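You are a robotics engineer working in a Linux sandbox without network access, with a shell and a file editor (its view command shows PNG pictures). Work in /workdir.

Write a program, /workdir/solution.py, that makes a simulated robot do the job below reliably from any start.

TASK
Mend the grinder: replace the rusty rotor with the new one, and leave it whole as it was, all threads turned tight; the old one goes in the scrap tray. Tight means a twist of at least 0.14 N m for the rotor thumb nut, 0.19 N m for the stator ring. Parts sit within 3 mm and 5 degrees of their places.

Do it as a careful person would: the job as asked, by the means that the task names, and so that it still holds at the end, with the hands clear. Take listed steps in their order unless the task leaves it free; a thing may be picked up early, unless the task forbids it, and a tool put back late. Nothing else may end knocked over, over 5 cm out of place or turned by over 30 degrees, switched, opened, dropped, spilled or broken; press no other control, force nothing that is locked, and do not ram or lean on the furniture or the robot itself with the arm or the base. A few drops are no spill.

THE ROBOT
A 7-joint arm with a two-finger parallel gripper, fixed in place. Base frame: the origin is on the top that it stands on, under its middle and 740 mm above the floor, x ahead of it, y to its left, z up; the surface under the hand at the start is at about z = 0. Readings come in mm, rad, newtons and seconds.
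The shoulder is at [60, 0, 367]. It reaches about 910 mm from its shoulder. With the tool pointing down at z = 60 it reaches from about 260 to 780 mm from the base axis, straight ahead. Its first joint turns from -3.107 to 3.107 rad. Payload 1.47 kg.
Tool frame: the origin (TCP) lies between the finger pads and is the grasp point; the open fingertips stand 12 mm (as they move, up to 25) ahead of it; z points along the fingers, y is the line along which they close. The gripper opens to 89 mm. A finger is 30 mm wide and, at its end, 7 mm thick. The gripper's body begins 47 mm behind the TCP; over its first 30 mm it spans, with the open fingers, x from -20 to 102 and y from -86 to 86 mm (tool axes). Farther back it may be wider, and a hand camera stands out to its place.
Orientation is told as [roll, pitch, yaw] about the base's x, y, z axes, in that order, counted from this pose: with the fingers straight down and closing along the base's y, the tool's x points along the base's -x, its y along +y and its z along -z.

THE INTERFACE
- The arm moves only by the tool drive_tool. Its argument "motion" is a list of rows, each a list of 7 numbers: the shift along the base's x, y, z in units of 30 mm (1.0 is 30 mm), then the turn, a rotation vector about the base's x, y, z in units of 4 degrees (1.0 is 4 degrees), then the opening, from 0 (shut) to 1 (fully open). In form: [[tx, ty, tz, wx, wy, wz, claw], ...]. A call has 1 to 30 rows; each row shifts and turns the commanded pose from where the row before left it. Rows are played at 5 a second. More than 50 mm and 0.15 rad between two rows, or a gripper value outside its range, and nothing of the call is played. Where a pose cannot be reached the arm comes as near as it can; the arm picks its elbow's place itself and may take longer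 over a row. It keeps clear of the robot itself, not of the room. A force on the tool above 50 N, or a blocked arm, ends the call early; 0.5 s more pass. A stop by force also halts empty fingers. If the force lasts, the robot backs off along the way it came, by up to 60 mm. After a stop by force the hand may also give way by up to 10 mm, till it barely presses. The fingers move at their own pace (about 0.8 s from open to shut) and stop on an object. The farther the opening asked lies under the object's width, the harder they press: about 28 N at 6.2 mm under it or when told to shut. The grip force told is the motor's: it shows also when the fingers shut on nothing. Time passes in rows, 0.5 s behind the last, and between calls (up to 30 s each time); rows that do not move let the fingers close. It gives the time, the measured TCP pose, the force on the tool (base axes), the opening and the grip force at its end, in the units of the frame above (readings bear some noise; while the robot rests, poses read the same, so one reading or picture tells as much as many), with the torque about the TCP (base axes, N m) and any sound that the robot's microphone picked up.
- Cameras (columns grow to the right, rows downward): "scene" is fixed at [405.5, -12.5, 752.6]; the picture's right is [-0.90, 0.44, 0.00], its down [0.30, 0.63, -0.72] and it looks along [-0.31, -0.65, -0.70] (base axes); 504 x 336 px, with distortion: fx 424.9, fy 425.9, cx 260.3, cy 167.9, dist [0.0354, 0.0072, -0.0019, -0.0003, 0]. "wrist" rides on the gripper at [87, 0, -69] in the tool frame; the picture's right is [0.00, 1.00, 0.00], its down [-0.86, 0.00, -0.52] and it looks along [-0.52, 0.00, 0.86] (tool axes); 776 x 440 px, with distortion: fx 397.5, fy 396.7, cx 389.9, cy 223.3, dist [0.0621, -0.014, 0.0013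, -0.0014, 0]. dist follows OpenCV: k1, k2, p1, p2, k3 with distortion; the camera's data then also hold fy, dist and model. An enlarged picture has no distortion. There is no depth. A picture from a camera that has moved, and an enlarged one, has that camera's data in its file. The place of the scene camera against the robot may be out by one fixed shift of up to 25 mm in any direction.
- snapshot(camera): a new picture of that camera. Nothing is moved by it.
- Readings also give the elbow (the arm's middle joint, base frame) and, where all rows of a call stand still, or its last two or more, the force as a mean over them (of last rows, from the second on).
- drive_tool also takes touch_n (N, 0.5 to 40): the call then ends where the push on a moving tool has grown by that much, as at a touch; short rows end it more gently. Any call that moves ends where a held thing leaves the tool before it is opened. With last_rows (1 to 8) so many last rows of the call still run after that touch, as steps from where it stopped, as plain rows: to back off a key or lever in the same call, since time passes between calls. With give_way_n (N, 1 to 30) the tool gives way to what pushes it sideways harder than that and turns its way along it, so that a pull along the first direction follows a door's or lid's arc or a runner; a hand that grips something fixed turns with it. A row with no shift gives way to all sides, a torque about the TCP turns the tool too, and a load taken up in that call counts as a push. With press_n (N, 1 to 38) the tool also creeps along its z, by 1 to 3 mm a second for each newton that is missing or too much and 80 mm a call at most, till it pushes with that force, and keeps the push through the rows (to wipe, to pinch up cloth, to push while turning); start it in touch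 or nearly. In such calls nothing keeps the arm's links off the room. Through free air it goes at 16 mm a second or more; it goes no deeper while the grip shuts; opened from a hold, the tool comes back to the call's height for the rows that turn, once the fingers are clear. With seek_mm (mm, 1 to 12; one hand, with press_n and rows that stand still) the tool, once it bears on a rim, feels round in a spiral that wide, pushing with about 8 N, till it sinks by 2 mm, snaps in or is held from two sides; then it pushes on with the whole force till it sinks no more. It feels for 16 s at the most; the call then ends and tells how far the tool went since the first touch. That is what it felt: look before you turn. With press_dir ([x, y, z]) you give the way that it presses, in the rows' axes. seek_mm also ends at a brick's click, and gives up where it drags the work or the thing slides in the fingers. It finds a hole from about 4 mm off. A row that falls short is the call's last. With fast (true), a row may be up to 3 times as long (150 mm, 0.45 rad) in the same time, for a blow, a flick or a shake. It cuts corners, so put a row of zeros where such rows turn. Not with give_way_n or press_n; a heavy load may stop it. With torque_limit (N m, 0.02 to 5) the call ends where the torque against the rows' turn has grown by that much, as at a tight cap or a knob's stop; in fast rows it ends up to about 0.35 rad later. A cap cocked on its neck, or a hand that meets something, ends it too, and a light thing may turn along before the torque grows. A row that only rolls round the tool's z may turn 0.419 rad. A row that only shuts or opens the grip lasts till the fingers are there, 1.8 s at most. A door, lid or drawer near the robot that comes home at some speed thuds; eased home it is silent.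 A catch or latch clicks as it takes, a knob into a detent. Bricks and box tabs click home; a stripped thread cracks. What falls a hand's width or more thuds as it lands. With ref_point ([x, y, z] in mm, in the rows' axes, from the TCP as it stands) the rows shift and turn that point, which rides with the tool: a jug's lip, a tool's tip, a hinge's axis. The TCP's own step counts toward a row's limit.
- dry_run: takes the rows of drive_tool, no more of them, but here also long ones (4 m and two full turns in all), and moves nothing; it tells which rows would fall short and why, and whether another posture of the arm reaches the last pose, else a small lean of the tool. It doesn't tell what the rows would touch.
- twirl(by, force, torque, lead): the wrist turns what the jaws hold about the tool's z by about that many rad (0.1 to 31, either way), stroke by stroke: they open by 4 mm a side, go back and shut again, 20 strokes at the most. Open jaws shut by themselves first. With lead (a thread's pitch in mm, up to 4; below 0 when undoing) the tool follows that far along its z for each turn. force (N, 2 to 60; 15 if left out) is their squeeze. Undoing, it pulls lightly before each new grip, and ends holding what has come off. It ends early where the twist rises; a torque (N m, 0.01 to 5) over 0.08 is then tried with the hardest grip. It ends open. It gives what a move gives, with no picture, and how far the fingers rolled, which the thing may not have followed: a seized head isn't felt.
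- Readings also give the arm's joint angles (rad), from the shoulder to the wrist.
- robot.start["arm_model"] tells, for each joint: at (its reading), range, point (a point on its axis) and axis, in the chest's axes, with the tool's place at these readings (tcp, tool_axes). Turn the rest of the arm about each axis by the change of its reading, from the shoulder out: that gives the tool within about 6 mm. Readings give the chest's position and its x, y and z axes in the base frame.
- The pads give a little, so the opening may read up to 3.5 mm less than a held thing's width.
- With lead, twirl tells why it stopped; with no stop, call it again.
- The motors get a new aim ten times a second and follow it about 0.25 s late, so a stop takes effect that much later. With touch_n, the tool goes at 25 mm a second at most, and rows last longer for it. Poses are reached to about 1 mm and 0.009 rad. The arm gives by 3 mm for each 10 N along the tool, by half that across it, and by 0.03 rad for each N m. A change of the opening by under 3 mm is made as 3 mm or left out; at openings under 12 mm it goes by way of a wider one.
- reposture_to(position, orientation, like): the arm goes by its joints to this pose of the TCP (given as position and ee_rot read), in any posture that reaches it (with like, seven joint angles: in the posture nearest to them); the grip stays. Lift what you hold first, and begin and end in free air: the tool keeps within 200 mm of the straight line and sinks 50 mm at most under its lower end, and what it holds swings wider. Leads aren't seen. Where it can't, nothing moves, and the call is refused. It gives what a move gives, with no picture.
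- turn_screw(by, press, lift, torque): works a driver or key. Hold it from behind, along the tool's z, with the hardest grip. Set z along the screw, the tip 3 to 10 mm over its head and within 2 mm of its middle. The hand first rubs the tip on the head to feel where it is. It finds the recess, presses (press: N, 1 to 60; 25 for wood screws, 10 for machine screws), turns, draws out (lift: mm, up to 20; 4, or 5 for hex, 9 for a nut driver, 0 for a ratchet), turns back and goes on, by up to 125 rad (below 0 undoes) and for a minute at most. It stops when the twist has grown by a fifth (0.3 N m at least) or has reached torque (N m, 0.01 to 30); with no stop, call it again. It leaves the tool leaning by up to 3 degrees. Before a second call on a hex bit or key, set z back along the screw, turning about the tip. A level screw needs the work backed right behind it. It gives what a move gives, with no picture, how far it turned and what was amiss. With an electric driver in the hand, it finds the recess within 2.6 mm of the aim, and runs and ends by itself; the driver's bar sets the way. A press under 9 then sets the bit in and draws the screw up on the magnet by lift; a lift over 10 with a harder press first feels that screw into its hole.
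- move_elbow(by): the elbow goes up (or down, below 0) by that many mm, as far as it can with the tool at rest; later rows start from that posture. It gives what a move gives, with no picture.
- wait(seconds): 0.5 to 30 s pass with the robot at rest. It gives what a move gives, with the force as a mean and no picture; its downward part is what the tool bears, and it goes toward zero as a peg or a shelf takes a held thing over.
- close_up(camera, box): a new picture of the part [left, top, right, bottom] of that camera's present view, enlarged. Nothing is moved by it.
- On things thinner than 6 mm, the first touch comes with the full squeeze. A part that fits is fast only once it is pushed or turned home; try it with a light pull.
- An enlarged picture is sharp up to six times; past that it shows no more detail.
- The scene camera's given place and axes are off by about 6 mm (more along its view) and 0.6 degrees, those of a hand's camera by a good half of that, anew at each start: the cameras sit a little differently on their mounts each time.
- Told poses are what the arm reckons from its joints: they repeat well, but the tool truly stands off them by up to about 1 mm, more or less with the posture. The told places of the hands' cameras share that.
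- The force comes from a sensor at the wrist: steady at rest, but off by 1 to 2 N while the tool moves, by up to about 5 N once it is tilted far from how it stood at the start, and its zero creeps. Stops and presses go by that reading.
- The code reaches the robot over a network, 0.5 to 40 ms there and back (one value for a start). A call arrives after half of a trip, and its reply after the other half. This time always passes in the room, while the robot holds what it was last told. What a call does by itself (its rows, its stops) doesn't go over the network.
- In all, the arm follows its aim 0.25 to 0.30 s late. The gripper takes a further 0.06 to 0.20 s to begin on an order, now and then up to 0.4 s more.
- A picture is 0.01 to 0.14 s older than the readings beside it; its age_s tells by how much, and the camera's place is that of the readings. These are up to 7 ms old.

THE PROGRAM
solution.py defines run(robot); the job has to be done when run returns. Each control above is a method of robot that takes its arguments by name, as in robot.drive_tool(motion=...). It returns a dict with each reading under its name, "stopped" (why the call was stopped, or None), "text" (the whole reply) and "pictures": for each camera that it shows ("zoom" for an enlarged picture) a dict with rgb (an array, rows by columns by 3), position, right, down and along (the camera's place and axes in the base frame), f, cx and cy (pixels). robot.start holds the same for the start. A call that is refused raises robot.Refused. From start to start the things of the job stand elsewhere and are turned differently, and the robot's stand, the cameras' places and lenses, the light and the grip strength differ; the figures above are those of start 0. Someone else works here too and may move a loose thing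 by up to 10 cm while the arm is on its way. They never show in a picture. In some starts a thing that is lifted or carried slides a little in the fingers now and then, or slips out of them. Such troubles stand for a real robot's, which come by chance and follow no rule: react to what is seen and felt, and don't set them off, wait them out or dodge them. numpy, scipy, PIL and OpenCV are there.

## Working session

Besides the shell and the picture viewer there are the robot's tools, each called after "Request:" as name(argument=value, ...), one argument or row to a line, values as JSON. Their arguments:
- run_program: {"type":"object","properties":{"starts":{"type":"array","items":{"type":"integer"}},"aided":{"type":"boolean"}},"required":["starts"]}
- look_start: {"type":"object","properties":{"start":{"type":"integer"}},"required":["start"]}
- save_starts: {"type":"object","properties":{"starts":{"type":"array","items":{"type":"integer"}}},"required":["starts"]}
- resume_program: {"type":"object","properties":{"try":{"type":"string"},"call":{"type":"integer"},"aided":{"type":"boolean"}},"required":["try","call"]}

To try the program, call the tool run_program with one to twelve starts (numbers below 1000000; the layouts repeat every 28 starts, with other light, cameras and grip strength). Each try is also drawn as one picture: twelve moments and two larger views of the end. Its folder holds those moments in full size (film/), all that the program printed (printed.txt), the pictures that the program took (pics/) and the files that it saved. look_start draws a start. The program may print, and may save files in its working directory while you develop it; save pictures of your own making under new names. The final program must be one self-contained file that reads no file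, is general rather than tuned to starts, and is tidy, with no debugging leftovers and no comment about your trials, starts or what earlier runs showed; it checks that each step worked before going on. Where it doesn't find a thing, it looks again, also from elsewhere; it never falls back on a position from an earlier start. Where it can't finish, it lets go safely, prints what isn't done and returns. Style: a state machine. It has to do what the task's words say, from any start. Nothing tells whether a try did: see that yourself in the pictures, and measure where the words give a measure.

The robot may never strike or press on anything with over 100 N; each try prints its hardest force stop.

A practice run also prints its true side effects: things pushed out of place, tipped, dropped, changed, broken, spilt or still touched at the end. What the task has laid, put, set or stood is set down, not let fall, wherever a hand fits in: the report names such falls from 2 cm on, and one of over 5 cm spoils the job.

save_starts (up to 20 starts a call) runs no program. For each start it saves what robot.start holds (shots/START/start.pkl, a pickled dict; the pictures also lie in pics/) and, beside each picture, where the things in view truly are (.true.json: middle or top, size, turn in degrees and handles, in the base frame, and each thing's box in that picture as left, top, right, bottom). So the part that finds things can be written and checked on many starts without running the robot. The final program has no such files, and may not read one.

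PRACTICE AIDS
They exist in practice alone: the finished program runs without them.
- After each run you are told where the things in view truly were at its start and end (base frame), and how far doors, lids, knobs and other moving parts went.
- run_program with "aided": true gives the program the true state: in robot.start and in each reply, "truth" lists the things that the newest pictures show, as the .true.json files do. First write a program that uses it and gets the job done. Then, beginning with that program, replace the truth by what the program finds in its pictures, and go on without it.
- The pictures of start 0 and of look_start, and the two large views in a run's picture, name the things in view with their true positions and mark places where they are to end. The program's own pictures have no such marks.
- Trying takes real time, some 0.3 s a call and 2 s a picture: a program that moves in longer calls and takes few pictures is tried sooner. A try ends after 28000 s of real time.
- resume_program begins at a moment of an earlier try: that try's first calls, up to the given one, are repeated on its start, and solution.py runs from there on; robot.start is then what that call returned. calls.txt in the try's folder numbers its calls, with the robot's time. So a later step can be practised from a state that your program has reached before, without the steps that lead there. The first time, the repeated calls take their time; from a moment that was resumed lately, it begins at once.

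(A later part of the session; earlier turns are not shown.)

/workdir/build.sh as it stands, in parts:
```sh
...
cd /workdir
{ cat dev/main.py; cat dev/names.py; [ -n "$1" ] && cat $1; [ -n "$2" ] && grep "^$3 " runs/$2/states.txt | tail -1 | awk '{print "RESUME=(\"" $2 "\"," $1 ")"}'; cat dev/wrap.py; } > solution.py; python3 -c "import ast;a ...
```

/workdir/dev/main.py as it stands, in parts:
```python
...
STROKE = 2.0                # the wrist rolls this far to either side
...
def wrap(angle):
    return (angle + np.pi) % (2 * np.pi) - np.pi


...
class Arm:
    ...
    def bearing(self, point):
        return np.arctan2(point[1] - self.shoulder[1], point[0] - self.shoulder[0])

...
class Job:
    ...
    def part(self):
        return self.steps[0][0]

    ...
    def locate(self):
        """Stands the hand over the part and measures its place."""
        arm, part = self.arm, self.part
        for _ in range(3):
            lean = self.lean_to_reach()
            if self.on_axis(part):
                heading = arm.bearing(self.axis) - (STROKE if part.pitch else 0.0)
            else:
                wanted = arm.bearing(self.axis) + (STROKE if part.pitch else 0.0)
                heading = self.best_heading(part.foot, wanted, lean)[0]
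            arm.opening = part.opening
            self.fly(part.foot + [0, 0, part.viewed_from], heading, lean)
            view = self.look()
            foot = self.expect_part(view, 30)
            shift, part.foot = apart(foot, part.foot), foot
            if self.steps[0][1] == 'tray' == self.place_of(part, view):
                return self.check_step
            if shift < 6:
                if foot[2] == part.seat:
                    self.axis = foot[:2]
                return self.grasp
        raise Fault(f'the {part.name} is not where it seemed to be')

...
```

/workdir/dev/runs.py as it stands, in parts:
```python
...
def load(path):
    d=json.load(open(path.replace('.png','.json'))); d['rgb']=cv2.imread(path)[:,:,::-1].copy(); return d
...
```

View /tmp/m236.png

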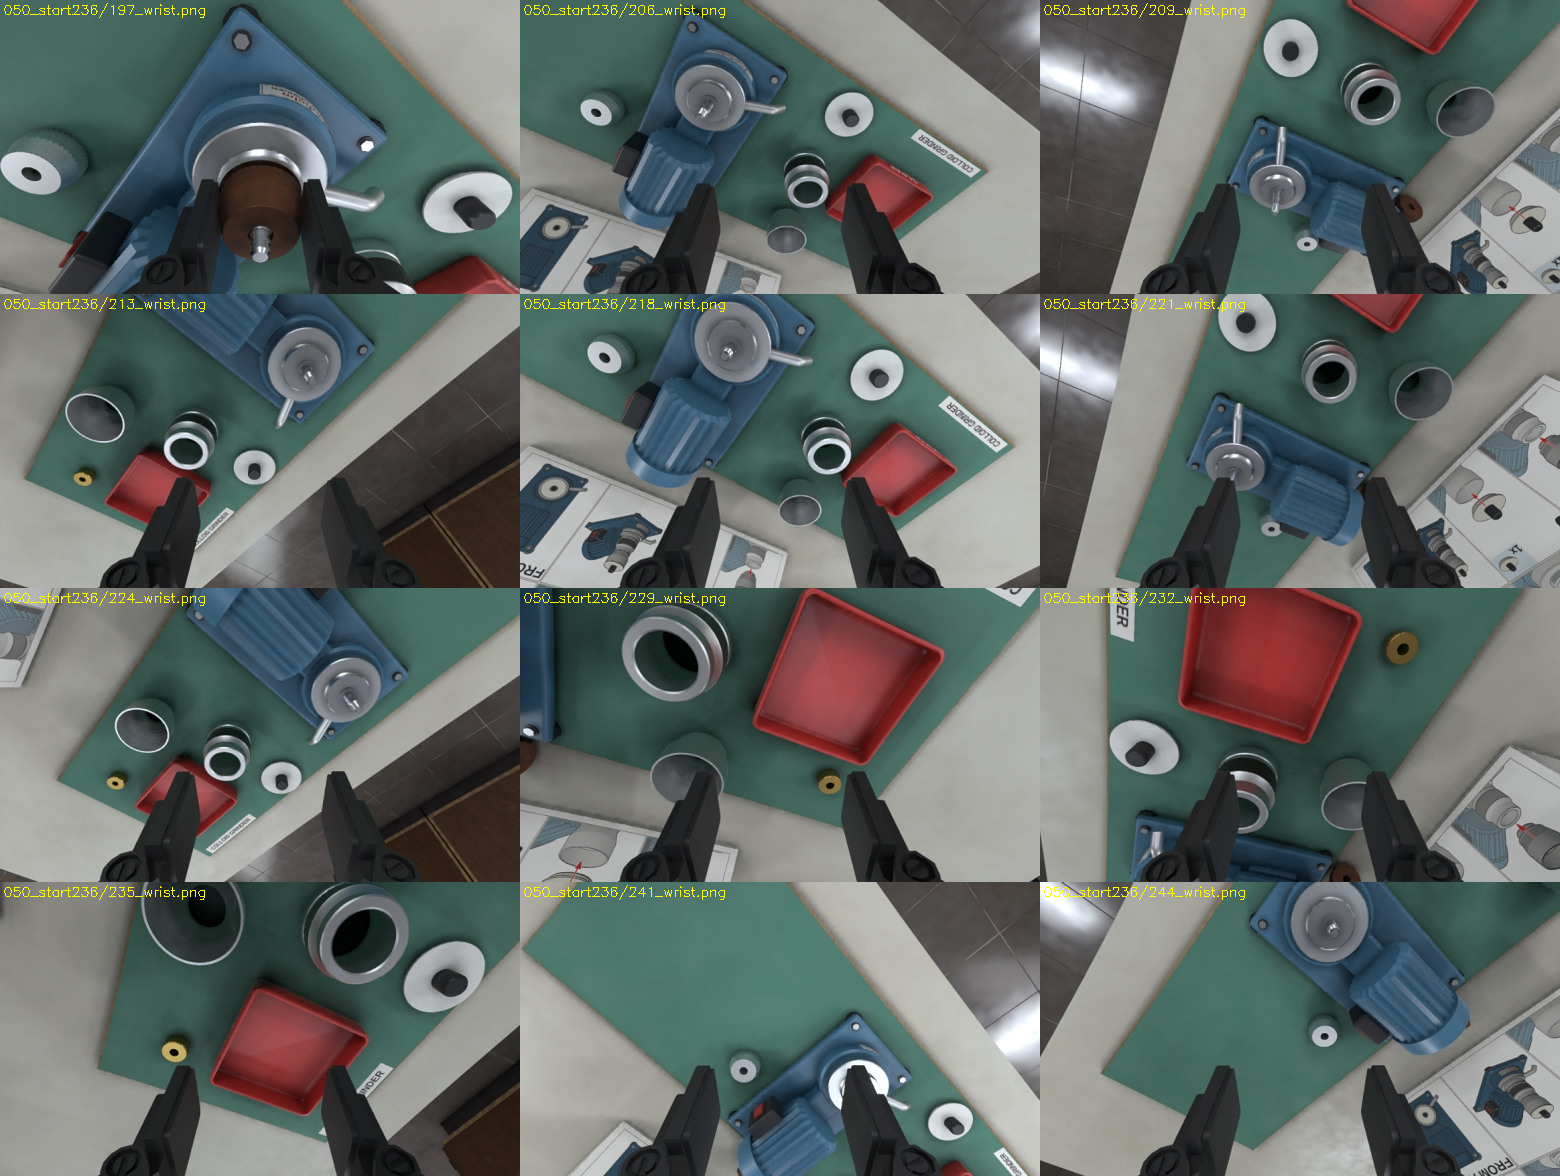

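```bash
cd /workdir && cat dev/t_turns.py; echo ------; cat dev/wrap.py; echo ------; cat dev/names.py; echo ------; cat dev/x_inject.py; echo -----; cat dev/t_case.py; echo ----; cat dev/lay.py | head -60
```

```text
import re,glob,json,sys,numpy as np
def wrap(a): return (a+np.pi)%(2*np.pi)-np.pi
for f in sorted(glob.glob(sys.argv[1]+'/log.txt')):
    st=None; out=[]; last=None; tot=0; yaw={}; z={}
    for l in open(f):
        m=re.match(r'== (\w+) \[(.*?)\]',l)
        if m:
            if st in('screw_on','unscrew','tighten'):
                nm='rotor thumb nut' if pt=='thumb nut' else pt
                out.append('%s%s %.1f(y%d>%d z%d>%d)'%(st[0].upper() if st!='tighten' else 't',pt[-4:].strip()[0],abs(tot),y0,yaw.get(nm,999),z0,z.get(nm,0)))
            st,pt=m.groups(); tot=0; nm='rotor thumb nut' if pt=='thumb nut' else pt; y0=yaw.get(nm,999); z0=z.get(nm,0)
        m=re.match(r'\s+~ (.*?) \[.*?, .*?, (.*?)\] tilt (\S+) yaw (\S+)',l)
        if m: yaw[m.group(1)]=float(m.group(4)); z[m.group(1)]=float(m.group(2))
        m=re.match(r'#\d+ dr\d* t\d+ (\[.*?\]) (\[.*?\]).* j (\[.*?\]) w (\S+) (\S+)',l)
        if m:
            r=json.loads(m.group(2))[2]; j=json.loads(m.group(3))[6]
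            if last is not None and float(m.group(5))>10:
                d=wrap(r-last[0]); dj=-(j-last[1])
                if abs(dj)>2.5: d+=2*np.pi*np.round((dj-d)/(2*np.pi))
                tot+=d
            last=(r,j)
    print(f.split('/')[1][4:],*out)
------


# ======== development wrapper (not part of the final program) ========
import traceback as _tb, time as _time
_LOG=open('log.txt','w')
def _p(*a):
    print(*a,file=_LOG); _LOG.flush()
_STD=('t','position','ee_rot','force','ft_torque','grip_width','grip_force','joint angles','elbow',"joints allow a turn about the tool's z of",'chest position','chest axes','mean force')
class _Log:
    def __init__(s,robot): s._r=robot; s.start=robot.start; s.Refused=robot.Refused; s.n=0; s.T={}; s.note(robot.start); s.last=robot.start; s.rel={}
    def note(s,r):
        for t in r.get('truth',[]): s.T[t['name']]=t
    def __getattr__(s,name):
        def f(**kw):
            s.n+=1
            try: r=getattr(s._r,name)(**kw)
            except s.Refused as e:
                _p('#%d REFUSED'%s.n,e); raise
            old=dict(s.T); s.note(r)
            if 'position' in r and name!='snapshot':
                s.last=r
                extra=' | '.join(l for l in r['text'].split('\n') if l.split(':')[0] not in _STD).replace("; the commanded pose now lies on the row's line, as far along as the tool got",'').replace('the force on the tool changed by as much as was asked','touch').replace('; the commanded pose is now the measured one',';M')
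                _p('#%d %s%s t%.0f'%(s.n,name[:2],len(kw.get('motion',[])) or '',r['t']),r['position'],r['ee_rot'],'F',r.get('mean force',r['force']),'Tz',r['ft_torque'][2],'j',np.round(r['joint angles'],1).tolist(),'w',r['grip_width'],round(r['grip_force']),extra)
            else: _p('#%d %s'%(s.n,name),kw.get('camera',''),r['text'][:90] if name=='dry_run' else '')
            for k,t in s.T.items():
                if 'centre' in t and 'tilt' in t and k in old and (t['centre'],t['tilt'])!=(old[k]['centre'],old[k]['tilt']):
                    _p('      ~',k,t['centre'],'tilt',t['tilt'],'yaw',t['yaw'],'rel',np.round(np.array(t['centre'])-s.last['position'],1).tolist())
            return r
        return f
def _fmt(x):
    if isinstance(x,np.ndarray): return str(np.round(x,2).tolist()) if x.size<9 else 'arr'
    if isinstance(x,(tuple,list)): return '('+', '.join(map(_fmt,x))+')'
    if isinstance(x,(float,np.floating)): return '%.2f'%x
    if isinstance(x,Part): return x.name
    return getattr(x,'__name__',None) or (str(x) if isinstance(x,(str,int,bool,np.bool_,type(None),Exception)) else '.')
_EV=[]
def _trace(cls,name,enter=False):
    f=getattr(cls,name)
    def g(self,*a,**k):
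        if enter: _p('== %s [%s]'%(name,self.steps[0][0].name if self.steps else ''),*map(_fmt,a))
        if name in('after_fault','give_up') and not (a and str(a[0])=='drop'): _EV.append('%s#%d:%s'%(self.steps[0][0].name if self.steps else '',self.robot.n,str(a[0])[:45] if a else name))
        r=f(self,*a,**k)
        if not enter: _p('   .',name,*map(_fmt,a),'->',_fmt(r),_fmt(self.axis) if name=='update_axis' else _fmt(self.hold) if name=='check_hold' else '')
        return r
    g.__name__=name; setattr(cls,name,g)
for _n in STATES.split():
    if hasattr(Job,_n): _trace(Job,_n,True)
for _n in TRACED.split():
    for _c in (Job,View):
        if hasattr(_c,_n) and not (_c is Job and _n in STATES.split()): _trace(_c,_n)
_settle=Arm.settle
def _s(self,aim,*a,**k):
    n=self.robot.n; _settle(self,aim,*a,**k); _p('   . settle',self.robot.n-n,_fmt(self.position-aim))
Arm.settle=_s
_ft=best_pose
def best_pose(views,part,poses,ax):
    t=_time.time(); r=_ft(views,part,poses,ax); _p('   . best_pose',part.name,len(poses),_fmt(r),'%.1fs'%(_time.time()-t)); return r
import pickle as _pk, zlib as _z, base64 as _b
def _save(job):
    d={k:getattr(job,k) for k in ('mount','camera_offset','axis','frame','tray','hold','width')}
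    d['parts']=[(p.foot,p.turned) for p in job.parts]; d['steps']=[(job.parts.index(p),g) for p,g in job.steps]
    d['board']=(job.board[0][110,110],np.packbits(job.board[1])); d['arm']={k:getattr(job.arm,k) for k in ('aim','heading','lean','opening','shoulder')}
    open('states.txt','a').write('%d %s\n'%(job.robot.n,_b.b64encode(_z.compress(_pk.dumps(d))).decode()))
def _load(job,text,n):
    d=_pk.loads(_z.decompress(_b.b64decode(text))); job.robot.n=n
    for p,(f,t) in zip(job.parts,d.pop('parts')): p.foot,p.turned=f,t
    job.steps=[(job.parts[i],g) for i,g in d.pop('steps')]
    m,b=d.pop('board'); job.board=grid(m,110,4.0),np.unpackbits(b)[:221*221].reshape(221,221)>0
    job.arm.__dict__.update(d.pop('arm')); job.arm.turn=attitude(job.arm.heading,job.arm.lean); job.__dict__.update(d)
    job.find_grinder=job.begin_step
_bs=Job.begin_step
def _bs2(self): _save(self); return _bs(self)
Job.begin_step=_bs2
def run(robot):
    if 'RESUME' in globals(): robot.start.setdefault('arm_model',{'point':[[60,0,0]]*2})
    robot=_Log(robot); job=Job(robot)
    try:
        if 'RESUME' in globals(): _load(job,*RESUME)
        if 'PRE' in globals(): PRE(job)
        job.run()
    except Exception:
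        _p(_tb.format_exc()); print(_tb.format_exc()[-300:])
    _p('MOUNT',job.mount.tolist()); _p('OFFSET',job.camera_offset.tolist()); _p('EVENTS',_EV)
    print('t %.0f'%robot.last['t'],'; '.join(_EV)[:200])
------
STATES='find_grinder calibrate_camera survey look_at_tray locate search take_fallen stand_up grasp unscrew lift park scrap install screw_on tighten check_step finish after_fault recover give_up'
TRACED='expect_part find_standing measure find_tray update_axis parking_spot lower check_hold comes_free floor_shows'
------

# practice experiment: the harness itself opens the fingers somewhere high on a carry
NM={'hopper lid':'hopper lid','hopper':'grinder hopper','stator ring':'stator ring','thumb nut':'rotor thumb nut','rusty rotor':'rusty rotor','new rotor':'new rotor'}
def PRE(job):
    arm=job.arm; rng=np.random.default_rng(int(abs(arm.position).sum()*10)+SEED); follow=arm.follow; done=set()
    def f(poses):
        k=len(job.steps)
        if job.hold is None or k in done or job.faults: return follow(poses)
        done.add(k)
        z=[p[0][2]-job.hold[2] for p in poses]
        ok=[i for i in range(1,len(poses)) if z[i]>70 and max(z[i],z[i-1])>70]
        if not ok or rng.random()>PROB: return follow(poses)
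        i=rng.choice(ok); s=rng.random(); a,b=poses[i-1],poses[i]
        follow(poses[:i]+[(a[0]+s*(b[0]-a[0]),b[1],b[2])]*2)
        foot=job.held_foot(); arm.set_opening(job.width+6); arm.move(arm.aim,rest=3)
        job.look(); t=job.robot.T[NM[job.part.name]]
        _p('DROP',job.part.name,'from',job.to_grinder(foot).round(),round(foot[2]),'to',job.to_grinder(t['centre']).round(),t['centre'][2],'tilt',t['tilt'])
        raise Fault('drop')
    arm.follow=f
SEED=2; PROB=0.5
-----
import sys,time,pickle; sys.path.insert(0,'dev')
from main import *; from runs import *
import main
SET=pickle.load(open('dev/set.pkl','rb'))
def case(i):
    c=SET[i]; vs=[]
    for f in c['files']:
        p=load(f); p['position']=np.array(p['position'])-c['off']; vs.append(View(p,c['mount']))
    job=Job.__new__(Job); d=dict(c['state'])
    job.parts=job.lid,job.hopper,job.ring,job.nut,job.old_rotor,job.new_rotor=grinder_parts()
    for p,(f,t) in zip(job.parts,d.pop('parts')): p.foot,p.turned=f,t
    job.steps=[(job.parts[k],g) for k,g in d.pop('steps')]
    m,b=d.pop('board'); job.board=grid(m,110,4.0),np.unpackbits(b)[:221*221].reshape(221,221)>0
    d.pop('arm'); job.__dict__.update(d); job.hold=None
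    part=[p for p in job.parts if p.name==c['part']][0]
    if job.part is not part: job.steps.insert(0,(part,'board'))
    part.foot=at(c['truth'][0],9)
    return c,vs,job,part
def crop(vs,pt,w=60,size=400):
    ims=[]
    for v in vs:
        c,r,_=v.pixels(np.array(pt,float)); im=cv2.copyMakeBorder(np.uint8(255*(v.rgb[:,:,::-1]/255)**.7),600,600,600,600,0)
        k=int(w*400/np.linalg.norm(v.eye-pt)); x,y=int(np.clip(c,-200,975))+600,int(np.clip(r,-200,640))+600
        ims.append(cv2.resize(im[y-k:y+k,x-k:x+k],(size,size),interpolation=cv2.INTER_CUBIC))
    return np.hstack(ims)
def draw(vs,part,pose,size=400):
    ims=[]
    for v in vs:
        e,s=edge_pieces(part,pose[None],v.eye); c,r,_=v.pixels(e[0].mean(1)[s[0]])
        im=cv2.resize(np.uint8(255*(v.rgb[:,:,::-1]/255)**.7),None,fx=3,fy=3,interpolation=cv2.INTER_CUBIC)
        for x,y in zip(c,r): cv2.circle(im,(int(3*x+1.5),int(3*y+1.5)),2,(0,0,255),-1)
        im=cv2.copyMakeBorder(im,600,600,600,600,0); x,y=int(3*np.clip(c.mean(),0,775))+600,int(3*np.clip(r.mean(),0,439))+600; w=int(min(590,max(np.ptp(c),np.ptp(r))*2))
        ims.append(cv2.resize(im[y-w:y+w,x-w:x+w],(size,size),interpolation=cv2.INTER_AREA))
    return np.hstack(ims)
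----
import json,pickle,numpy as np
def layout(n):
    T={}
    for c in('scene','wrist'):
        for t in json.load(open(f'shots/{n}/pics/000_{c}.true.json'))['things']: T[t['name']]=t
    return T
if __name__=='__main__':
  for n in range(28):
    T=layout(n); s=pickle.load(open(f'shots/{n}/start.pkl','rb'))
    G=np.array(T['hopper lid']['centre'][:2]); y=np.radians(T['hopper lid']['yaw']); M=np.array([[np.cos(y),np.sin(y)],[-np.sin(y),np.cos(y)]])
    uv=lambda p:np.round(M@(np.array(p[:2])-G)).astype(int).tolist()
    r=lambda p:int(np.hypot(p[0]-60,p[1]))
    N=T.get('new rotor',{}).get('centre')
    L=T.get('grinder leaflet')
    print(n,'G',G.astype(int).tolist(),'r',r(G),'az',int(np.degrees(np.arctan2(G[1],G[0]-60))),'sh',uv([60,0]),'N',N and (uv(N),r(N)),'tray',uv(T['scrap']['top']),r(T['scrap']['top']),'leaf',L and (uv(L['centre']),int(L['yaw']-np.degrees(y))),'tcp',np.round(s['position']).astype(int).tolist(),'j7 %.1f'%s['joint angles'][6], 'rot',s['ee_rot'], s['pictures']['wrist']['rgb'].shape[:2], s['pictures']['wrist']['f'])
```

```bash
cd /workdir && python3 dev/lay.py | cut -c1-150; python3 - <<'E'
import json
for c in ('scene',):
    for t in json.load(open(f'/workdir/shots/12/pics/000_{c}.true.json'))['things']: print(t)
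E
```

```text
0 G [230, -525] r 551 az -72 sh [525, 170] N ([123, 59], 417) tray [-270, 25] 808 leaf ([-116, 406], 17) tcp [-209, -451, 364] j7 1.0 rot [0.0, 0.002,
1 G [330, -525] r 590 az -62 sh [525, 270] N ([106, 2], 497) tray [-270, 25] 831 leaf ([52, 325], 5) tcp [243, -451, 375] j7 2.0 rot [-0.002, 0.0, 0.0
2 G [280, -475] r 523 az -65 sh [475, 220] N ([110, 70], 394) tray [-270, 25] 770 leaf None tcp [350, -162, 422] j7 2.6 rot [0.0, -0.002, 0.0] (440, 7
3 G [330, -525] r 590 az -62 sh [525, 270] N ([232, 31], 378) tray [-270, 25] 831 leaf None tcp [344, -203, 439] j7 2.5 rot [0.0, 0.0, 0.0] (440, 776)
4 G [325, -480] r 548 az -61 sh [-265, 480] N ([268, 16], 706) tray [-270, 25] 455 leaf ([20, 356], 10) tcp [191, -407, 399] j7 1.9 rot [-0.002, 0.0, 
5 G [380, -425] r 532 az -53 sh [425, 320] N ([127, -48], 473) tray [-270, 25] 755 leaf ([-26, 355], -15) tcp [-2, -450, 375] j7 1.4 rot [0.0, 0.0, 0.
6 G [330, -525] r 590 az -62 sh [525, 270] N ([244, -38], 416) tray [-270, 25] 831 leaf ([47, 370], 17) tcp [120, -475, 439] j7 1.7 rot [-0.002, 0.0, 
7 G [230, -525] r 551 az -72 sh [525, 170] N ([170, 37], 379) tray [-270, 25] 808 leaf ([-73, 334], 1) tcp [-209, -484, 371] j7 1.1 rot [0.0, 0.0, 0.0
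8 G [569, -110] r 520 az -12 sh [-282, 438] N ([117, -78], 652) tray [-269, 25] 413 leaf None tcp [437, -270, 416] j7 2.5 rot [0.0, 0.0, 0.0] (440, 77
9 G [375, -530] r 616 az -59 sh [-315, 530] N ([108, 98], 604) tray [-270, 25] 507 leaf ([30, 362], -10) tcp [382, -84, 416] j7 2.3 rot [0.0, 0.0, -0.
10 G [330, -475] r 546 az -60 sh [475, 270] N ([215, 54], 338) tray [-270, 25] 784 leaf None tcp [357, -140, 396] j7 2.6 rot [0.0, 0.0, 0.0] (440, 776
11 G [180, -525] r 538 az -77 sh [525, 120] N ([181, -90], 403) tray [-270, 25] 800 leaf None tcp [348, -357, 374] j7 2.2 rot [0.002, 0.0, 0.002] (440
12 G [580, 425] r 671 az 39 sh [-425, 520] N ([102, 96], 676) tray [-270, 25] 518 leaf ([-58, 375], 2) tcp [119, 498, 438] j7 -1.7 rot [0.0, -0.002, 0
13 G [230, -525] r 551 az -72 sh [525, 170] N ([258, 21], 305) tray [-270, 25] 808 leaf ([-84, 376], -12) tcp [104, -420, 347] j7 1.7 rot [0.0, 0.0, 0
14 G [380, -425] r 532 az -53 sh [425, 320] N ([156, 96], 350) tray [-270, 25] 755 leaf None tcp [346, -308, 422] j7 2.3 rot [0.0, 0.0, 0.0] (440, 776
15 G [280, -475] r 523 az -65 sh [475, 220] N ([198, 35], 333) tray [-270, 25] 770 leaf None tcp [336, -240, 418] j7 2.4 rot [0.0, 0.0, 0.0] (440, 776
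16 G [425, 330] r 492 az 42 sh [365, 330] N ([102, -32], 447) tray [-270, 25] 704 leaf ([-35, 362], -353) tcp [430, 85, 337] j7 -2.3 rot [0.0, 0.0, 0.
17 G [286, -534] r 579 az -67 sh [218, 537] N ([194, -72], 610) tray [-269, 25] 707 leaf ([99, 327], 2) tcp [18, -356, 356] j7 1.4 rot [0.002, 0.0, -0
18 G [280, -475] r 523 az -65 sh [475, 220] N ([180, 42], 344) tray [-270, 25] 770 leaf None tcp [170, -345, 428] j7 1.8 rot [0.002, 0.0, 0.0] (440, 7
19 G [534, -67] r 478 az -8 sh [383, 288] N ([206, 31], 311) tray [-270, 25] 703 leaf None tcp [391, -16, 352] j7 -2.7 rot [-0.005, 0.0, 0.004] (440, 
20 G [640, -103] r 589 az -10 sh [483, 337] N ([247, 66], 359) tray [-269, 25] 814 leaf None tcp [391, -19, 422] j7 -2.8 rot [0.0, 0.002, 0.0] (440, 7
21 G [180, 569] r 581 az 78 sh [-317, 487] N ([139, 100], 598) tray [-270, 24] 465 leaf None tcp [472, 251, 410] j7 -2.6 rot [0.0, 0.0, 0.0] (440, 776
22 G [569, 32] r 510 az 3 sh [-383, 337] N ([233, -16], 709) tray [-269, 25] 332 leaf ([19, 353], 7) tcp [394, 244, 417] j7 -2.5 rot [0.0, 0.0, 0.0] (
23 G [640, -103] r 589 az -10 sh [483, 337] N ([200, -91], 513) tray [-269, 25] 814 leaf ([10, 392], 20) tcp [380, -95, 430] j7 2.2 rot [0.0, 0.0, 0.0
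24 G [286, -534] r 579 az -67 sh [218, 537] N ([113, 86], 463) tray [-269, 25] 707 leaf ([2, 310], 1) tcp [36, -501, 338] j7 1.5 rot [0.0, 0.0, 0.0] (
25 G [530, 375] r 601 az 38 sh [-375, 470] N ([162, 47], 683) tray [-270, 25] 457 leaf ([38, 345], -7) tcp [432, 314, 337] j7 -2.4 rot [0.0, 0.0, 0.0]
26 G [425, 330] r 492 az 42 sh [365, 330] N ([217, -56], 413) tray [-270, 25] 704 leaf ([-10, 404], 355) tcp [412, 198, 398] j7 -2.5 rot [0.0, 0.0, 0.
27 G [330, -475] r 546 az -60 sh [475, 270] N ([148, -34], 446) tray [-270, 25] 784 leaf ([11, 361], -16) tcp [226, -393, 440] j7 2.0 rot [0.0, 0.0, 0
{'name': 'new rotor', 'centre': [484.0, 527.0, 21.0], 'size': [40.0, 40.0, 24.0], 'yaw': 109.0, 'tilt': 0, 'foot_top_z': [9.0, 33.0], 'box': [255, 172, 265, 183]}
{'name': 'grinder hopper', 'centre': [580.0, 425.0, 134.0], 'size': [58.0, 58.0, 50.0], 'yaw': 90.0, 'tilt': 0, 'foot_top_z': [109.0, 159.0], 'box': [268, 174, 289, 187]}
{'name': 'hopper lid', 'centre': [580.0, 425.0, 165.0], 'size': [59.0, 59.0, 26.0], 'yaw': 90.0, 'tilt': 0, 'foot_top_z': [152.0, 178.0], 'box': [268, 164, 289, 178]}
{'name': 'stator ring', 'centre': [580.0, 425.0, 89.0], 'size': [58.0, 58.0, 60.0], 'yaw': 90.0, 'tilt': 0, 'foot_top_z': [59.0, 119.0], 'box': [268, 182, 288, 203]}
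{'name': 'scrap', 'top': [555.0, 155.0, 13.0], 'size': [104.0, 104.0], 'yaw': 90.0}
{'name': 'grinder leaflet', 'centre': [205.0, 367.0, 133.0], 'size': [420.0, 193.0, 265.0], 'yaw': 92.0, 'tilt': 0, 'foot_top_z': [0.0, 265.0], 'box': [73, 86, 215, 252]}
```

```bash
cd /workdir && grep -l . runs/04[2-8]*/log.txt 2>/dev/null | wc -l; python3 - <<'E'
import re,glob
# final yaw of hopper / lid / rotor against the start's, from the logged practice runs
for f in sorted(glob.glob('/workdir/runs/04[0-8]*/log.txt')):
    first={};last={};ev=''
    for l in open(f):
        m=re.match(r'\s+~ (.*?) \[.*?\] tilt (\S+) yaw (\S+)',l)
        if m:
            first.setdefault(m.group(1),float(m.group(3))); last[m.group(1)]=float(m.group(3))
        if l.startswith('EVENTS'): ev=l[7:90].strip()
    print(f.split('/')[3],{k[-6:]:round((last[k]-first[k]+180)%360-180) for k in first if k in('grinder hopper','hopper lid','stator ring','rotor thumb nut')},ev[:60])
E
```

```text
13
040_start27 {'hopper': -113} []
043_start109 {} ['hopper lid#15:a pose is out of reach', 'hopper lid#16:a po
048_start109 {} []
048_start506 {} []
048_start523 {} []
048_start536 {} []
048_start541 {} []
048_start543 {} []
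048_start548 {} []
048_start551 {} []
048_start552 {} []
048_start558 {} []
048_start568 {} []
048_start569 {} []
```

```bash
cd /workdir && grep -h "^DROP" runs/*/log.txt | sed 's/DROP //' | sort | uniq | cut -c1-100 | head -120; grep -h "^DROP" runs/*/log.txt | sort -u | wc -l
```

```text
hopper from [-104.  -39.] 71 to [-105.  -39.] 34.0 tilt 0
hopper from [-104.  -40.] 71 to [-104.  -40.] 34.0 tilt 0
hopper from [-117.  -20.] 71 to [-116.  -20.] 34.0 tilt 0
hopper from [-17.   8.] 132 to [-20.   8.] 144.0 tilt 4
hopper from [-18. -11.] 132 to [  16. -942.] -710.0 tilt 80
hopper from [-37. -20.] 132 to [-187.   11.] 36.0 tilt 74
hopper from [-38. -20.] 132 to [-131. -133.] 27.0 tilt 74
hopper from [-39.  20.] 132 to [-185.   81.] 36.0 tilt 74
hopper from [-47.  -8.] 132 to [-97.  78.] 36.0 tilt 74
hopper from [-52. -24.] 132 to [-170.  -24.] 34.0 tilt 0
hopper from [-61.  35.] 132 to [-100.   29.] 36.0 tilt 74
hopper from [-69.  30.] 132 to [-106.   34.] 36.0 tilt 74
hopper from [-70.  51.] 123 to [-104.   47.] 36.0 tilt 74
hopper from [-73. -32.] 132 to [-96. -45.] 36.0 tilt 76
hopper from [-74. -31.] 132 to [-97. -46.] 36.0 tilt 75
hopper from [-74. -40.] 71 to [-96. -62.] 36.0 tilt 74
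hopper from [-77.  40.] 132 to [-123.   24.] 36.0 tilt 74
hopper from [-85.  73.] 117 to [-117.   90.] 36.0 tilt 74
hopper from [-89.  77.] 84 to [-90.  78.] 34.0 tilt 0
hopper from [-92.  74.] 117 to [-111.   95.] 37.0 tilt 54
hopper from [-95.  52.] 95 to [-95.  51.] 34.0 tilt 0
hopper from [-95.  55.] 117 to [-147.   86.] 36.0 tilt 74
hopper from [50.  3.] 132 to [288.   6.] 36.0 tilt 74
hopper from [83. -1.] 108 to [116.  17.] 36.0 tilt 74
hopper from [83. -1.] 132 to [119.   1.] 36.0 tilt 74
hopper from [99.  4.] 62 to [99.  4.] 34.0 tilt 0
hopper lid from [ 96. -28.] 101 to [ 97. -27.] 22.0 tilt 0
hopper lid from [-22.  -8.] 172 to [-23.  -8.] 172.0 tilt 0
hopper lid from [-22.  -8.] 172 to [-23.  -9.] 172.0 tilt 0
hopper lid from [-23.  -8.] 172 to [-22.  -8.] 172.0 tilt 0
hopper lid from [-64.  39.] 142 to [-69.  39.] 33.0 tilt 31
hopper lid from [-68.  44.] 121 to [-73.  44.] 31.0 tilt 26
hopper lid from [-69.  19.] 172 to [-101.   37.] 22.0 tilt 0
hopper lid from [-69.  19.] 172 to [-90.  28.] 25.0 tilt 8
hopper lid from [-69.  19.] 172 to [-92.  27.] 22.0 tilt 0
hopper lid from [-71.  34.] 152 to [-69.  39.] 32.0 tilt 31
hopper lid from [-72.  36.] 152 to [-69.  36.] 32.0 tilt 31
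hopper lid from [-76. -26.] 172 to [-143.  -47.] 24.0 tilt 142
hopper lid from [-76. -26.] 172 to [-156.  -44.] 24.0 tilt 142
hopper lid from [-76. -27.] 172 to [-149.  -57.] 24.0 tilt 142
hopper lid from [-78. -30.] 101 to [-170.  -56.] 22.0 tilt 0
hopper lid from [-78. -30.] 101 to [-187.  -62.] 22.0 tilt 0
hopper lid from [-88.  44.] 108 to [-88.  44.] 25.0 tilt 8
hopper lid from [-89.  46.] 100 to [-101.   45.] 22.0 tilt 0
hopper lid from [-91.  48.] 117 to [-92.  48.] 22.0 tilt 0
hopper lid from [125.  -5.] 89 to [125.  -5.] 22.0 tilt 0
hopper lid from [25.  2.] 172 to [25.  1.] 172.0 tilt 0
hopper lid from [25. -3.] 172 to [27. -2.] 172.0 tilt 0
new rotor from [ 3. -2.] 116 to [ 0. -1.] 81.0 tilt 0
new rotor from [ 54. -34.] 116 to [ 55. -33.] 35.0 tilt 0
new rotor from [ 68. -41.] 116 to [ 76. -41.] 29.0 tilt 28
new rotor from [ 75. -23.] 88 to [ 77. -23.] 28.0 tilt 26
new rotor from [-0. -0.] 116 to [-0.  0.] 81.0 tilt 0
new rotor from [25.  4.] 116 to [157.  29.] 21.0 tilt 0
new rotor from [7. 1.] 116 to [83. 98.] 28.0 tilt 102
new rotor from [82.  7.] 99 to [81.  8.] 21.0 tilt 0
new rotor from [82.  8.] 99 to [81.  6.] 21.0 tilt 0
rusty rotor from [-142.   -4.] 79 to [-142.   -5.] 21.0 tilt 0
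rusty rotor from [-171.    2.] 82 to [-182.   33.] 21.0 tilt 180
rusty rotor from [-38.  -4.] 116 to [-99. 126.] 21.0 tilt 180
rusty rotor from [-63.  -3.] 118 to [-169.   13.] 21.0 tilt 0
rusty rotor from [-84.  -8.] 97 to [-87.  -1.] 21.0 tilt 0
rusty rotor from [-85.  -8.] 116 to [-85.  -6.] 21.0 tilt 0
rusty rotor from [-92.  -5.] 96 to [-93.  -5.] 21.0 tilt 0
rusty rotor from [-98.   1.] 75 to [-99.   1.] 21.0 tilt 0
stator ring from [ 69. -27.] 120 to [ 81. -28.] 47.0 tilt 21
stator ring from [ 69. -27.] 120 to [126. -28.] 38.0 tilt 90
stator ring from [ 69. -28.] 113 to [126. -28.] 38.0 tilt 90
stator ring from [-0. -0.] 120 to [0. 0.] 94.0 tilt 0
stator ring from [-105.  -27.] 71 to [-104.  -26.] 39.0 tilt 0
stator ring from [-64.   7.] 120 to [-143.   48.] 39.0 tilt 180
stator ring from [-75. -34.] 104 to [-157.  -72.] 39.0 tilt 180
stator ring from [-76. -34.] 71 to [-162.   -0.] 38.0 tilt 90
stator ring from [-81. -34.] 110 to [-163.  -75.] 39.0 tilt 180
stator ring from [100.  35.] 71 to [100.  36.] 39.0 tilt 0
stator ring from [111.  82.] 98 to [112.  81.] 39.0 tilt 0
stator ring from [116. 108.] 98 to [116. 109.] 39.0 tilt 0
stator ring from [40. 17.] 120 to [155. 110.] 38.0 tilt 90
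stator ring from [52. 32.] 120 to [115.  33.] 38.0 tilt 90
stator ring from [55. 29.] 120 to [143.  16.] 37.0 tilt 90
stator ring from [76. 68.] 117 to [143.   4.] 39.0 tilt 180
stator ring from [77. 78.] 117 to [101.  28.] 38.0 tilt 90
stator ring from [77. 81.] 117 to [114.  52.] 38.0 tilt 90
stator ring from [80. 90.] 117 to [171.  94.] 39.0 tilt 180
stator ring from [92. 16.] 71 to [94. 20.] 39.0 tilt 0
thumb nut from [ 28. -13.] 116 to [115. -32.] 21.0 tilt 90
thumb nut from [ 28. -13.] 116 to [132.   5.] 16.0 tilt 180
thumb nut from [ 37. -16.] 116 to [ 95. -28.] 16.0 tilt 0
thumb nut from [ 42. -12.] 116 to [107. -44.] 21.0 tilt 90
thumb nut from [ 79. -10.] 104 to [77. -8.] 16.0 tilt 0
thumb nut from [-112.  -29.] 71 to [-112.  -30.] 16.0 tilt 0
thumb nut from [-128.   24.] 82 to [-132.   23.] 16.0 tilt 180
thumb nut from [-76. -26.] 112 to [-125.  -33.] 16.0 tilt 0
thumb nut from [-77. -31.] 113 to [-94. -33.] 16.0 tilt 180
thumb nut from [124. -48.] 72 to [123. -49.] 16.0 tilt 0
thumb nut from [26.  7.] 116 to [90. 23.] 16.0 tilt 0
thumb nut from [29.  3.] 116 to [218. 251.] 12.0 tilt 90
thumb nut from [53. 49.] 117 to [55. 49.] 30.0 tilt 0
thumb nut from [60.  7.] 114 to [71.  7.] 21.0 tilt 90
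thumb nut from [63.  3.] 78 to [96.  7.] 16.0 tilt 180
thumb nut from [72. 63.] 117 to [127.  61.] 21.0 tilt 90
thumb nut from [79. 21.] 113 to [79. 23.] 16.0 tilt 0
thumb nut from [83. -8.] 113 to [84. -9.] 16.0 tilt 0
103
```

```bash
cd /workdir && python3 - <<'E'
s=open('dev/main.py').read()
a="wanted = arm.bearing(self.axis) + (STROKE if part.pitch else 0.0)"
assert s.count(a)==1
s=s.replace(a,"wanted = arm.bearing(self.axis) + (STROKE if part.pitch else wrap(part.turned))")
open('dev/main.py','w').write(s)
E
cp dev/main.py dev/main_v7.py; cp dev/main.py solution.py; diff dev/main_v6.py solution.py
```

```text
967c967
<                 wanted = arm.bearing(self.axis) + (STROKE if part.pitch else 0.0)
---
>                 wanted = arm.bearing(self.axis) + (STROKE if part.pitch else wrap(part.turned))
```

Request:
run_program(
  starts=[300,301,302,303,304,305,306,307,308,309,310,311],
)

```text
start 300: the program ran to its end; ended at 563 s after 360 calls; force stops 0; side effects: none; picture: runs/051_start300/film.png
truly, at the start (base frame, mm): new rotor middle [419.0, 25.0, 21.0], turned 100.0 degrees; grinder hopper middle [640.0, -103.0, 134.0], turned 135.0 degrees; hopper lid middle [640.0, -103.0, 165.0], turned 135.0 degrees; stator ring middle [640.0, -103.0, 89.0], turned 135.0 degrees; scrap top [813.0, -311.0, 13.0], turned 135.0 degrees; grinder leaflet middle [400.0, -442.0, 133.0], turned 140.0 degrees
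truly, at the end (base frame, mm): grinder hopper middle [641.0, -102.0, 134.0], turned 137.0 degrees; hopper lid middle [641.0, -102.0, 165.0], turned 135.0 degrees; stator ring middle [640.0, -102.0, 89.0], turned -157.0 degrees; rusty rotor middle [801.0, -303.0, 25.0], turned 124.0 degrees; scrap top [813.0, -311.0, 13.0], turned 135.0 degrees; colloid grinder middle [605.0, -148.0, 56.0], turned 135.0 degrees; grinder kit board middle [608.0, -134.0, 5.0], turned 135.0 degrees; scrap tray middle [813.0, -311.0, 22.0], turned 135.0 degrees
The grinder is whole and tight with its new rotor; the rusty one lies in the scrap tray.

start 301: the program ran to its end; ended at 541 s after 360 calls; force stops 0; side effects: none; picture: runs/051_start301/film.png
truly, at the start (base frame, mm): new rotor middle [11.0, 596.0, 21.0], turned 152.0 degrees; grinder hopper middle [180.0, 569.0, 134.0], turned 135.0 degrees; hopper lid middle [180.0, 569.0, 165.0], turned 135.0 degrees; stator ring middle [180.0, 569.0, 89.0], turned 135.0 degrees; scrap top [354.0, 361.0, 13.0], turned 135.0 degrees; grinder leaflet middle [-135.0, 395.0, 133.0], turned 136.0 degrees
truly, at the end (base frame, mm): grinder hopper middle [181.0, 569.0, 134.0], turned 135.0 degrees; hopper lid middle [181.0, 569.0, 165.0], turned 104.0 degrees; stator ring middle [181.0, 569.0, 89.0], turned -151.0 degrees; rusty rotor middle [354.0, 361.0, 25.0], turned 108.0 degrees; scrap top [354.0, 360.0, 13.0], turned 135.0 degrees; colloid grinder middle [145.0, 524.0, 56.0], turned 135.0 degrees; grinder kit board middle [149.0, 537.0, 5.0], turned 135.0 degrees; scrap tray middle [354.0, 360.0, 22.0], turned 135.0 degrees; grinder leaflet middle [-135.0, 395.0, 133.0], turned 136.0 degrees
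The grinder is whole and tight with its new rotor; the rusty one lies in the scrap tray.

start 302: the program ran to its end; ended at 555 s after 363 calls; force stops 0; side effects: none; picture: runs/051_start302/film.png
truly, at the start (base frame, mm): new rotor middle [745.0, 186.0, 21.0], turned 106.0 degrees; grinder hopper middle [569.0, 32.0, 134.0], turned 45.0 degrees; hopper lid middle [569.0, 32.0, 165.0], turned 45.0 degrees; stator ring middle [569.0, 32.0, 89.0], turned 45.0 degrees; scrap top [361.0, -141.0, 13.0], turned 45.0 degrees; scrap tray middle [361.0, -141.0, 22.0], turned 45.0 degrees
truly, at the end (base frame, mm): grinder hopper middle [569.0, 32.0, 134.0], turned 46.0 degrees; hopper lid middle [569.0, 31.0, 165.0], turned 45.0 degrees; stator ring middle [569.0, 32.0, 89.0], turned 116.0 degrees; rusty rotor middle [360.0, -143.0, 25.0], turned 17.0 degrees; scrap top [361.0, -141.0, 13.0], turned 45.0 degrees; colloid grinder middle [524.0, 67.0, 56.0], turned 45.0 degrees; grinder kit board middle [538.0, 64.0, 5.0], turned 45.0 degrees; scrap tray middle [361.0, -141.0, 22.0], turned 45.0 degrees; grinder leaflet middle [333.0, 295.0, 133.0], turned 52.0 degrees
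The grinder is whole and tight with its new rotor; the rusty one lies in the scrap tray.

start 303: the program ran to its end; ended at 523 s after 340 calls; force stops 0; side effects: none; picture: runs/051_start303/film.png
truly, at the start (base frame, mm): new rotor middle [563.0, 103.0, 21.0], turned 72.0 degrees; grinder hopper middle [640.0, -103.0, 134.0], turned 135.0 degrees; hopper lid middle [640.0, -103.0, 165.0], turned 135.0 degrees; stator ring middle [640.0, -103.0, 89.0], turned 135.0 degrees; scrap top [813.0, -311.0, 13.0], turned 135.0 degrees; grinder leaflet middle [356.0, -373.0, 133.0], turned 155.0 degrees; colloid grinder middle [605.0, -148.0, 56.0], turned 135.0 degrees
truly, at the end (base frame, mm): grinder hopper middle [640.0, -103.0, 134.0], turned 135.0 degrees; hopper lid middle [641.0, -103.0, 165.0], turned 135.0 degrees; stator ring middle [640.0, -103.0, 89.0], turned -162.0 degrees; rusty rotor middle [799.0, -304.0, 25.0], turned 124.0 degrees; scrap top [813.0, -311.0, 13.0], turned 135.0 degrees; colloid grinder middle [604.0, -148.0, 56.0], turned 135.0 degrees; grinder kit board middle [608.0, -134.0, 5.0], turned 135.0 degrees; scrap tray middle [813.0, -311.0, 22.0], turned 135.0 degrees
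The grinder is whole and tight with its new rotor; the rusty one lies in the scrap tray.

start 304: the program ran to its end; ended at 569 s after 376 calls; force stops 0; side effects: none; picture: runs/051_start304/film.png
truly, at the start (base frame, mm): new rotor middle [305.0, -393.0, 21.0], turned -142.0 degrees; grinder hopper middle [286.0, -534.0, 134.0], turned 45.0 degrees; hopper lid middle [286.0, -534.0, 165.0], turned 45.0 degrees; stator ring middle [286.0, -534.0, 89.0], turned 45.0 degrees; scrap top [78.0, -707.0, 13.0], turned 45.0 degrees; colloid grinder middle [241.0, -499.0, 56.0], turned 45.0 degrees; grinder kit board middle [254.0, -502.0, 5.0], turned 45.0 degrees; grinder leaflet middle [68.0, -313.0, 133.0], turned 46.0 degrees
truly, at the end (base frame, mm): grinder hopper middle [286.0, -534.0, 134.0], turned 44.0 degrees; hopper lid middle [286.0, -535.0, 165.0], turned 45.0 degrees; stator ring middle [286.0, -534.0, 89.0], turned 93.0 degrees; rusty rotor middle [78.0, -707.0, 25.0], turned 23.0 degrees; scrap top [78.0, -707.0, 13.0], turned 45.0 degrees; colloid grinder middle [241.0, -498.0, 56.0], turned 45.0 degrees; grinder kit board middle [254.0, -502.0, 5.0], turned 45.0 degrees; grinder leaflet middle [68.0, -313.0, 133.0], turned 46.0 degrees; scrap tray middle [78.0, -707.0, 22.0], turned 45.0 degrees
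The grinder is whole and tight with its new rotor; the rusty one lies in the scrap tray.

start 305: the program ran to its end; ended at 530 s after 335 calls; force stops 0; side effects: none; picture: runs/051_start305/film.png
truly, at the start (base frame, mm): new rotor middle [483.0, 537.0, 21.0], turned 5.0 degrees; grinder hopper middle [530.0, 375.0, 134.0], turned 90.0 degrees; hopper lid middle [530.0, 375.0, 165.0], turned 90.0 degrees; stator ring middle [530.0, 375.0, 89.0], turned 90.0 degrees; scrap top [505.0, 105.0, 13.0], turned 90.0 degrees; scrap tray middle [505.0, 105.0, 22.0], turned 90.0 degrees; colloid grinder middle [473.0, 368.0, 56.0], turned 90.0 degrees
truly, at the end (base frame, mm): grinder hopper middle [530.0, 375.0, 134.0], turned 90.0 degrees; hopper lid middle [530.0, 375.0, 165.0], turned 90.0 degrees; stator ring middle [530.0, 375.0, 89.0], turned 152.0 degrees; rusty rotor middle [504.0, 105.0, 25.0], turned 65.0 degrees; scrap top [505.0, 105.0, 13.0], turned 90.0 degrees; colloid grinder middle [473.0, 368.0, 56.0], turned 90.0 degrees; grinder kit board middle [485.0, 375.0, 5.0], turned 90.0 degrees; scrap tray middle [505.0, 105.0, 22.0], turned 90.0 degrees; grinder leaflet middle [185.0, 413.0, 133.0], turned 83.0 degrees
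The grinder is whole and tight with its new rotor; the rusty one lies in the scrap tray.

start 306: the program ran to its end; ended at 520 s after 332 calls; force stops 0; side effects: none; picture: runs/051_start306/film.png
truly, at the start (base frame, mm): new rotor middle [208.0, 386.0, 21.0], turned -162.0 degrees; grinder hopper middle [425.0, 330.0, 134.0], turned -180.0 degrees; hopper lid middle [425.0, 330.0, 165.0], turned -180.0 degrees; stator ring middle [425.0, 330.0, 89.0], turned 180.0 degrees; scrap top [695.0, 305.0, 13.0], turned 180.0 degrees; colloid grinder middle [432.0, 273.0, 56.0], turned 180.0 degrees
truly, at the end (base frame, mm): grinder hopper middle [425.0, 330.0, 134.0], turned 179.0 degrees; hopper lid middle [425.0, 330.0, 165.0], turned -180.0 degrees; stator ring middle [425.0, 330.0, 89.0], turned -115.0 degrees; rusty rotor middle [693.0, 304.0, 25.0], turned 163.0 degrees; scrap top [695.0, 305.0, 13.0], turned 180.0 degrees; colloid grinder middle [432.0, 273.0, 56.0], turned 180.0 degrees; grinder kit board middle [425.0, 285.0, 5.0], turned 180.0 degrees; scrap tray middle [695.0, 305.0, 22.0], turned 180.0 degrees
The grinder is whole and tight with its new rotor; the rusty one lies in the scrap tray.

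start 307: the program ran to its end; ended at 508 s after 335 calls; force stops 0; side effects: none; picture: runs/051_start307/film.png
truly, at the start (base frame, mm): new rotor middle [364.0, -327.0, 21.0], turned 164.0 degrees; grinder hopper middle [330.0, -475.0, 134.0], turned 90.0 degrees; hopper lid middle [330.0, -475.0, 165.0], turned 90.0 degrees; stator ring middle [330.0, -475.0, 89.0], turned 90.0 degrees; scrap top [305.0, -745.0, 13.0], turned 90.0 degrees; colloid grinder middle [273.0, -482.0, 56.0], turned 90.0 degrees; grinder kit board middle [285.0, -475.0, 5.0], turned 90.0 degrees; grinder leaflet middle [-31.0, -464.0, 133.0], turned 74.0 degrees
truly, at the end (base frame, mm): grinder hopper middle [330.0, -475.0, 134.0], turned 90.0 degrees; hopper lid middle [330.0, -475.0, 165.0], turned 90.0 degrees; stator ring middle [330.0, -475.0, 89.0], turned 166.0 degrees; rusty rotor middle [300.0, -727.0, 25.0], turned 78.0 degrees; scrap top [305.0, -745.0, 13.0], turned 90.0 degrees; colloid grinder middle [273.0, -482.0, 56.0], turned 90.0 degrees; grinder kit board middle [285.0, -475.0, 5.0], turned 90.0 degrees; scrap tray middle [305.0, -745.0, 22.0], turned 90.0 degrees; grinder leaflet middle [-31.0, -464.0, 133.0], turned 74.0 degrees
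The grinder is whole and tight with its new rotor; the rusty one lies in the scrap tray.

start 308: the program ran to its end; ended at 513 s after 336 calls; force stops 0; side effects: none; picture: runs/051_start308/film.png
truly, at the start (base frame, mm): new rotor middle [171.0, -402.0, 21.0], turned -9.0 degrees; grinder hopper middle [230.0, -525.0, 134.0], turned 90.0 degrees; hopper lid middle [230.0, -525.0, 165.0], turned 90.0 degrees; stator ring middle [230.0, -525.0, 89.0], turned 90.0 degrees; scrap top [205.0, -795.0, 13.0], turned 90.0 degrees; grinder leaflet middle [-176.0, -641.0, 133.0], turned 107.0 degrees; colloid grinder middle [173.0, -532.0, 56.0], turned 90.0 degrees; grinder kit board middle [185.0, -525.0, 5.0], turned 90.0 degrees
truly, at the end (base frame, mm): grinder hopper middle [230.0, -525.0, 134.0], turned 90.0 degrees; hopper lid middle [230.0, -525.0, 165.0], turned 90.0 degrees; stator ring middle [230.0, -525.0, 89.0], turned 156.0 degrees; rusty rotor middle [204.0, -786.0, 25.0], turned 87.0 degrees; colloid grinder middle [173.0, -532.0, 56.0], turned 90.0 degrees; grinder kit board middle [185.0, -525.0, 5.0], turned 90.0 degrees; scrap tray middle [205.0, -795.0, 22.0], turned 90.0 degrees
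The grinder is whole and tight with its new rotor; the rusty one lies in the scrap tray.

start 309: the program ran to its end; ended at 815 s after 519 calls; force stops 0; side effects: none; picture: runs/051_start309/film.png
truly, at the start (base frame, mm): new rotor middle [328.0, -419.0, 21.0], turned 126.0 degrees; grinder hopper middle [330.0, -525.0, 134.0], turned 90.0 degrees; hopper lid middle [330.0, -525.0, 165.0], turned 90.0 degrees; stator ring middle [330.0, -525.0, 89.0], turned 90.0 degrees; scrap top [305.0, -795.0, 13.0], turned 90.0 degrees; grinder leaflet middle [4.0, -473.0, 133.0], turned 95.0 degrees
truly, at the end (base frame, mm): grinder hopper middle [330.0, -525.0, 134.0], turned 61.0 degrees; hopper lid middle [330.0, -526.0, 165.0], turned 90.0 degrees; stator ring middle [330.0, -525.0, 89.0], turned 162.0 degrees; rusty rotor middle [299.0, -785.0, 25.0], turned 77.0 degrees; scrap top [305.0, -795.0, 13.0], turned 90.0 degrees; colloid grinder middle [273.0, -532.0, 56.0], turned 90.0 degrees; grinder kit board middle [285.0, -525.0, 5.0], turned 90.0 degrees; grinder leaflet middle [4.0, -473.0, 133.0], turned 95.0 degrees; scrap tray middle [305.0, -795.0, 22.0], turned 90.0 degrees
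The grinder is whole and tight with its new rotor; the rusty one lies in the scrap tray.

start 310: the program ran to its end; ended at 511 s after 339 calls; force stops 0; side effects: none; picture: runs/051_start310/film.png
truly, at the start (base frame, mm): new rotor middle [210.0, -365.0, 21.0], turned -55.0 degrees; grinder hopper middle [280.0, -475.0, 134.0], turned 90.0 degrees; hopper lid middle [280.0, -475.0, 165.0], turned 90.0 degrees; stator ring middle [280.0, -475.0, 89.0], turned 90.0 degrees; scrap top [255.0, -745.0, 13.0], turned 90.0 degrees; colloid grinder middle [223.0, -482.0, 56.0], turned 90.0 degrees
truly, at the end (base frame, mm): grinder hopper middle [280.0, -475.0, 134.0], turned 89.0 degrees; hopper lid middle [280.0, -476.0, 165.0], turned 90.0 degrees; stator ring middle [280.0, -475.0, 89.0], turned 162.0 degrees; rusty rotor middle [251.0, -729.0, 25.0], turned 81.0 degrees; scrap top [255.0, -745.0, 13.0], turned 90.0 degrees; colloid grinder middle [223.0, -482.0, 56.0], turned 90.0 degrees; grinder kit board middle [235.0, -475.0, 5.0], turned 90.0 degrees; scrap tray middle [255.0, -745.0, 22.0], turned 90.0 degrees
The grinder is whole and tight with its new rotor; the rusty one lies in the scrap tray.

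start 311: the program ran to its end; ended at 516 s after 333 calls; force stops 0; side effects: none; picture: runs/051_start311/film.png
truly, at the start (base frame, mm): new rotor middle [299.0, -293.0, 21.0], turned 146.0 degrees; grinder hopper middle [330.0, -525.0, 134.0], turned 90.0 degrees; hopper lid middle [330.0, -525.0, 165.0], turned 90.0 degrees; stator ring middle [330.0, -525.0, 89.0], turned 90.0 degrees; scrap top [305.0, -795.0, 13.0], turned 90.0 degrees; colloid grinder middle [273.0, -532.0, 56.0], turned 90.0 degrees; grinder leaflet middle [-22.0, -505.0, 133.0], turned 86.0 degrees
truly, at the end (base frame, mm): grinder hopper middle [331.0, -525.0, 134.0], turned 90.0 degrees; hopper lid middle [330.0, -526.0, 165.0], turned 91.0 degrees; stator ring middle [330.0, -525.0, 89.0], turned 165.0 degrees; rusty rotor middle [294.0, -778.0, 25.0], turned 79.0 degrees; scrap top [305.0, -795.0, 13.0], turned 90.0 degrees; colloid grinder middle [273.0, -532.0, 56.0], turned 90.0 degrees; grinder kit board middle [285.0, -525.0, 5.0], turned 90.0 degrees; scrap tray middle [305.0, -795.0, 22.0], turned 90.0 degrees; grinder leaflet middle [-22.0, -505.0, 133.0], turned 86.0 degrees
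The grinder is whole and tight with its new rotor; the rusty one lies in the scrap tray.
```

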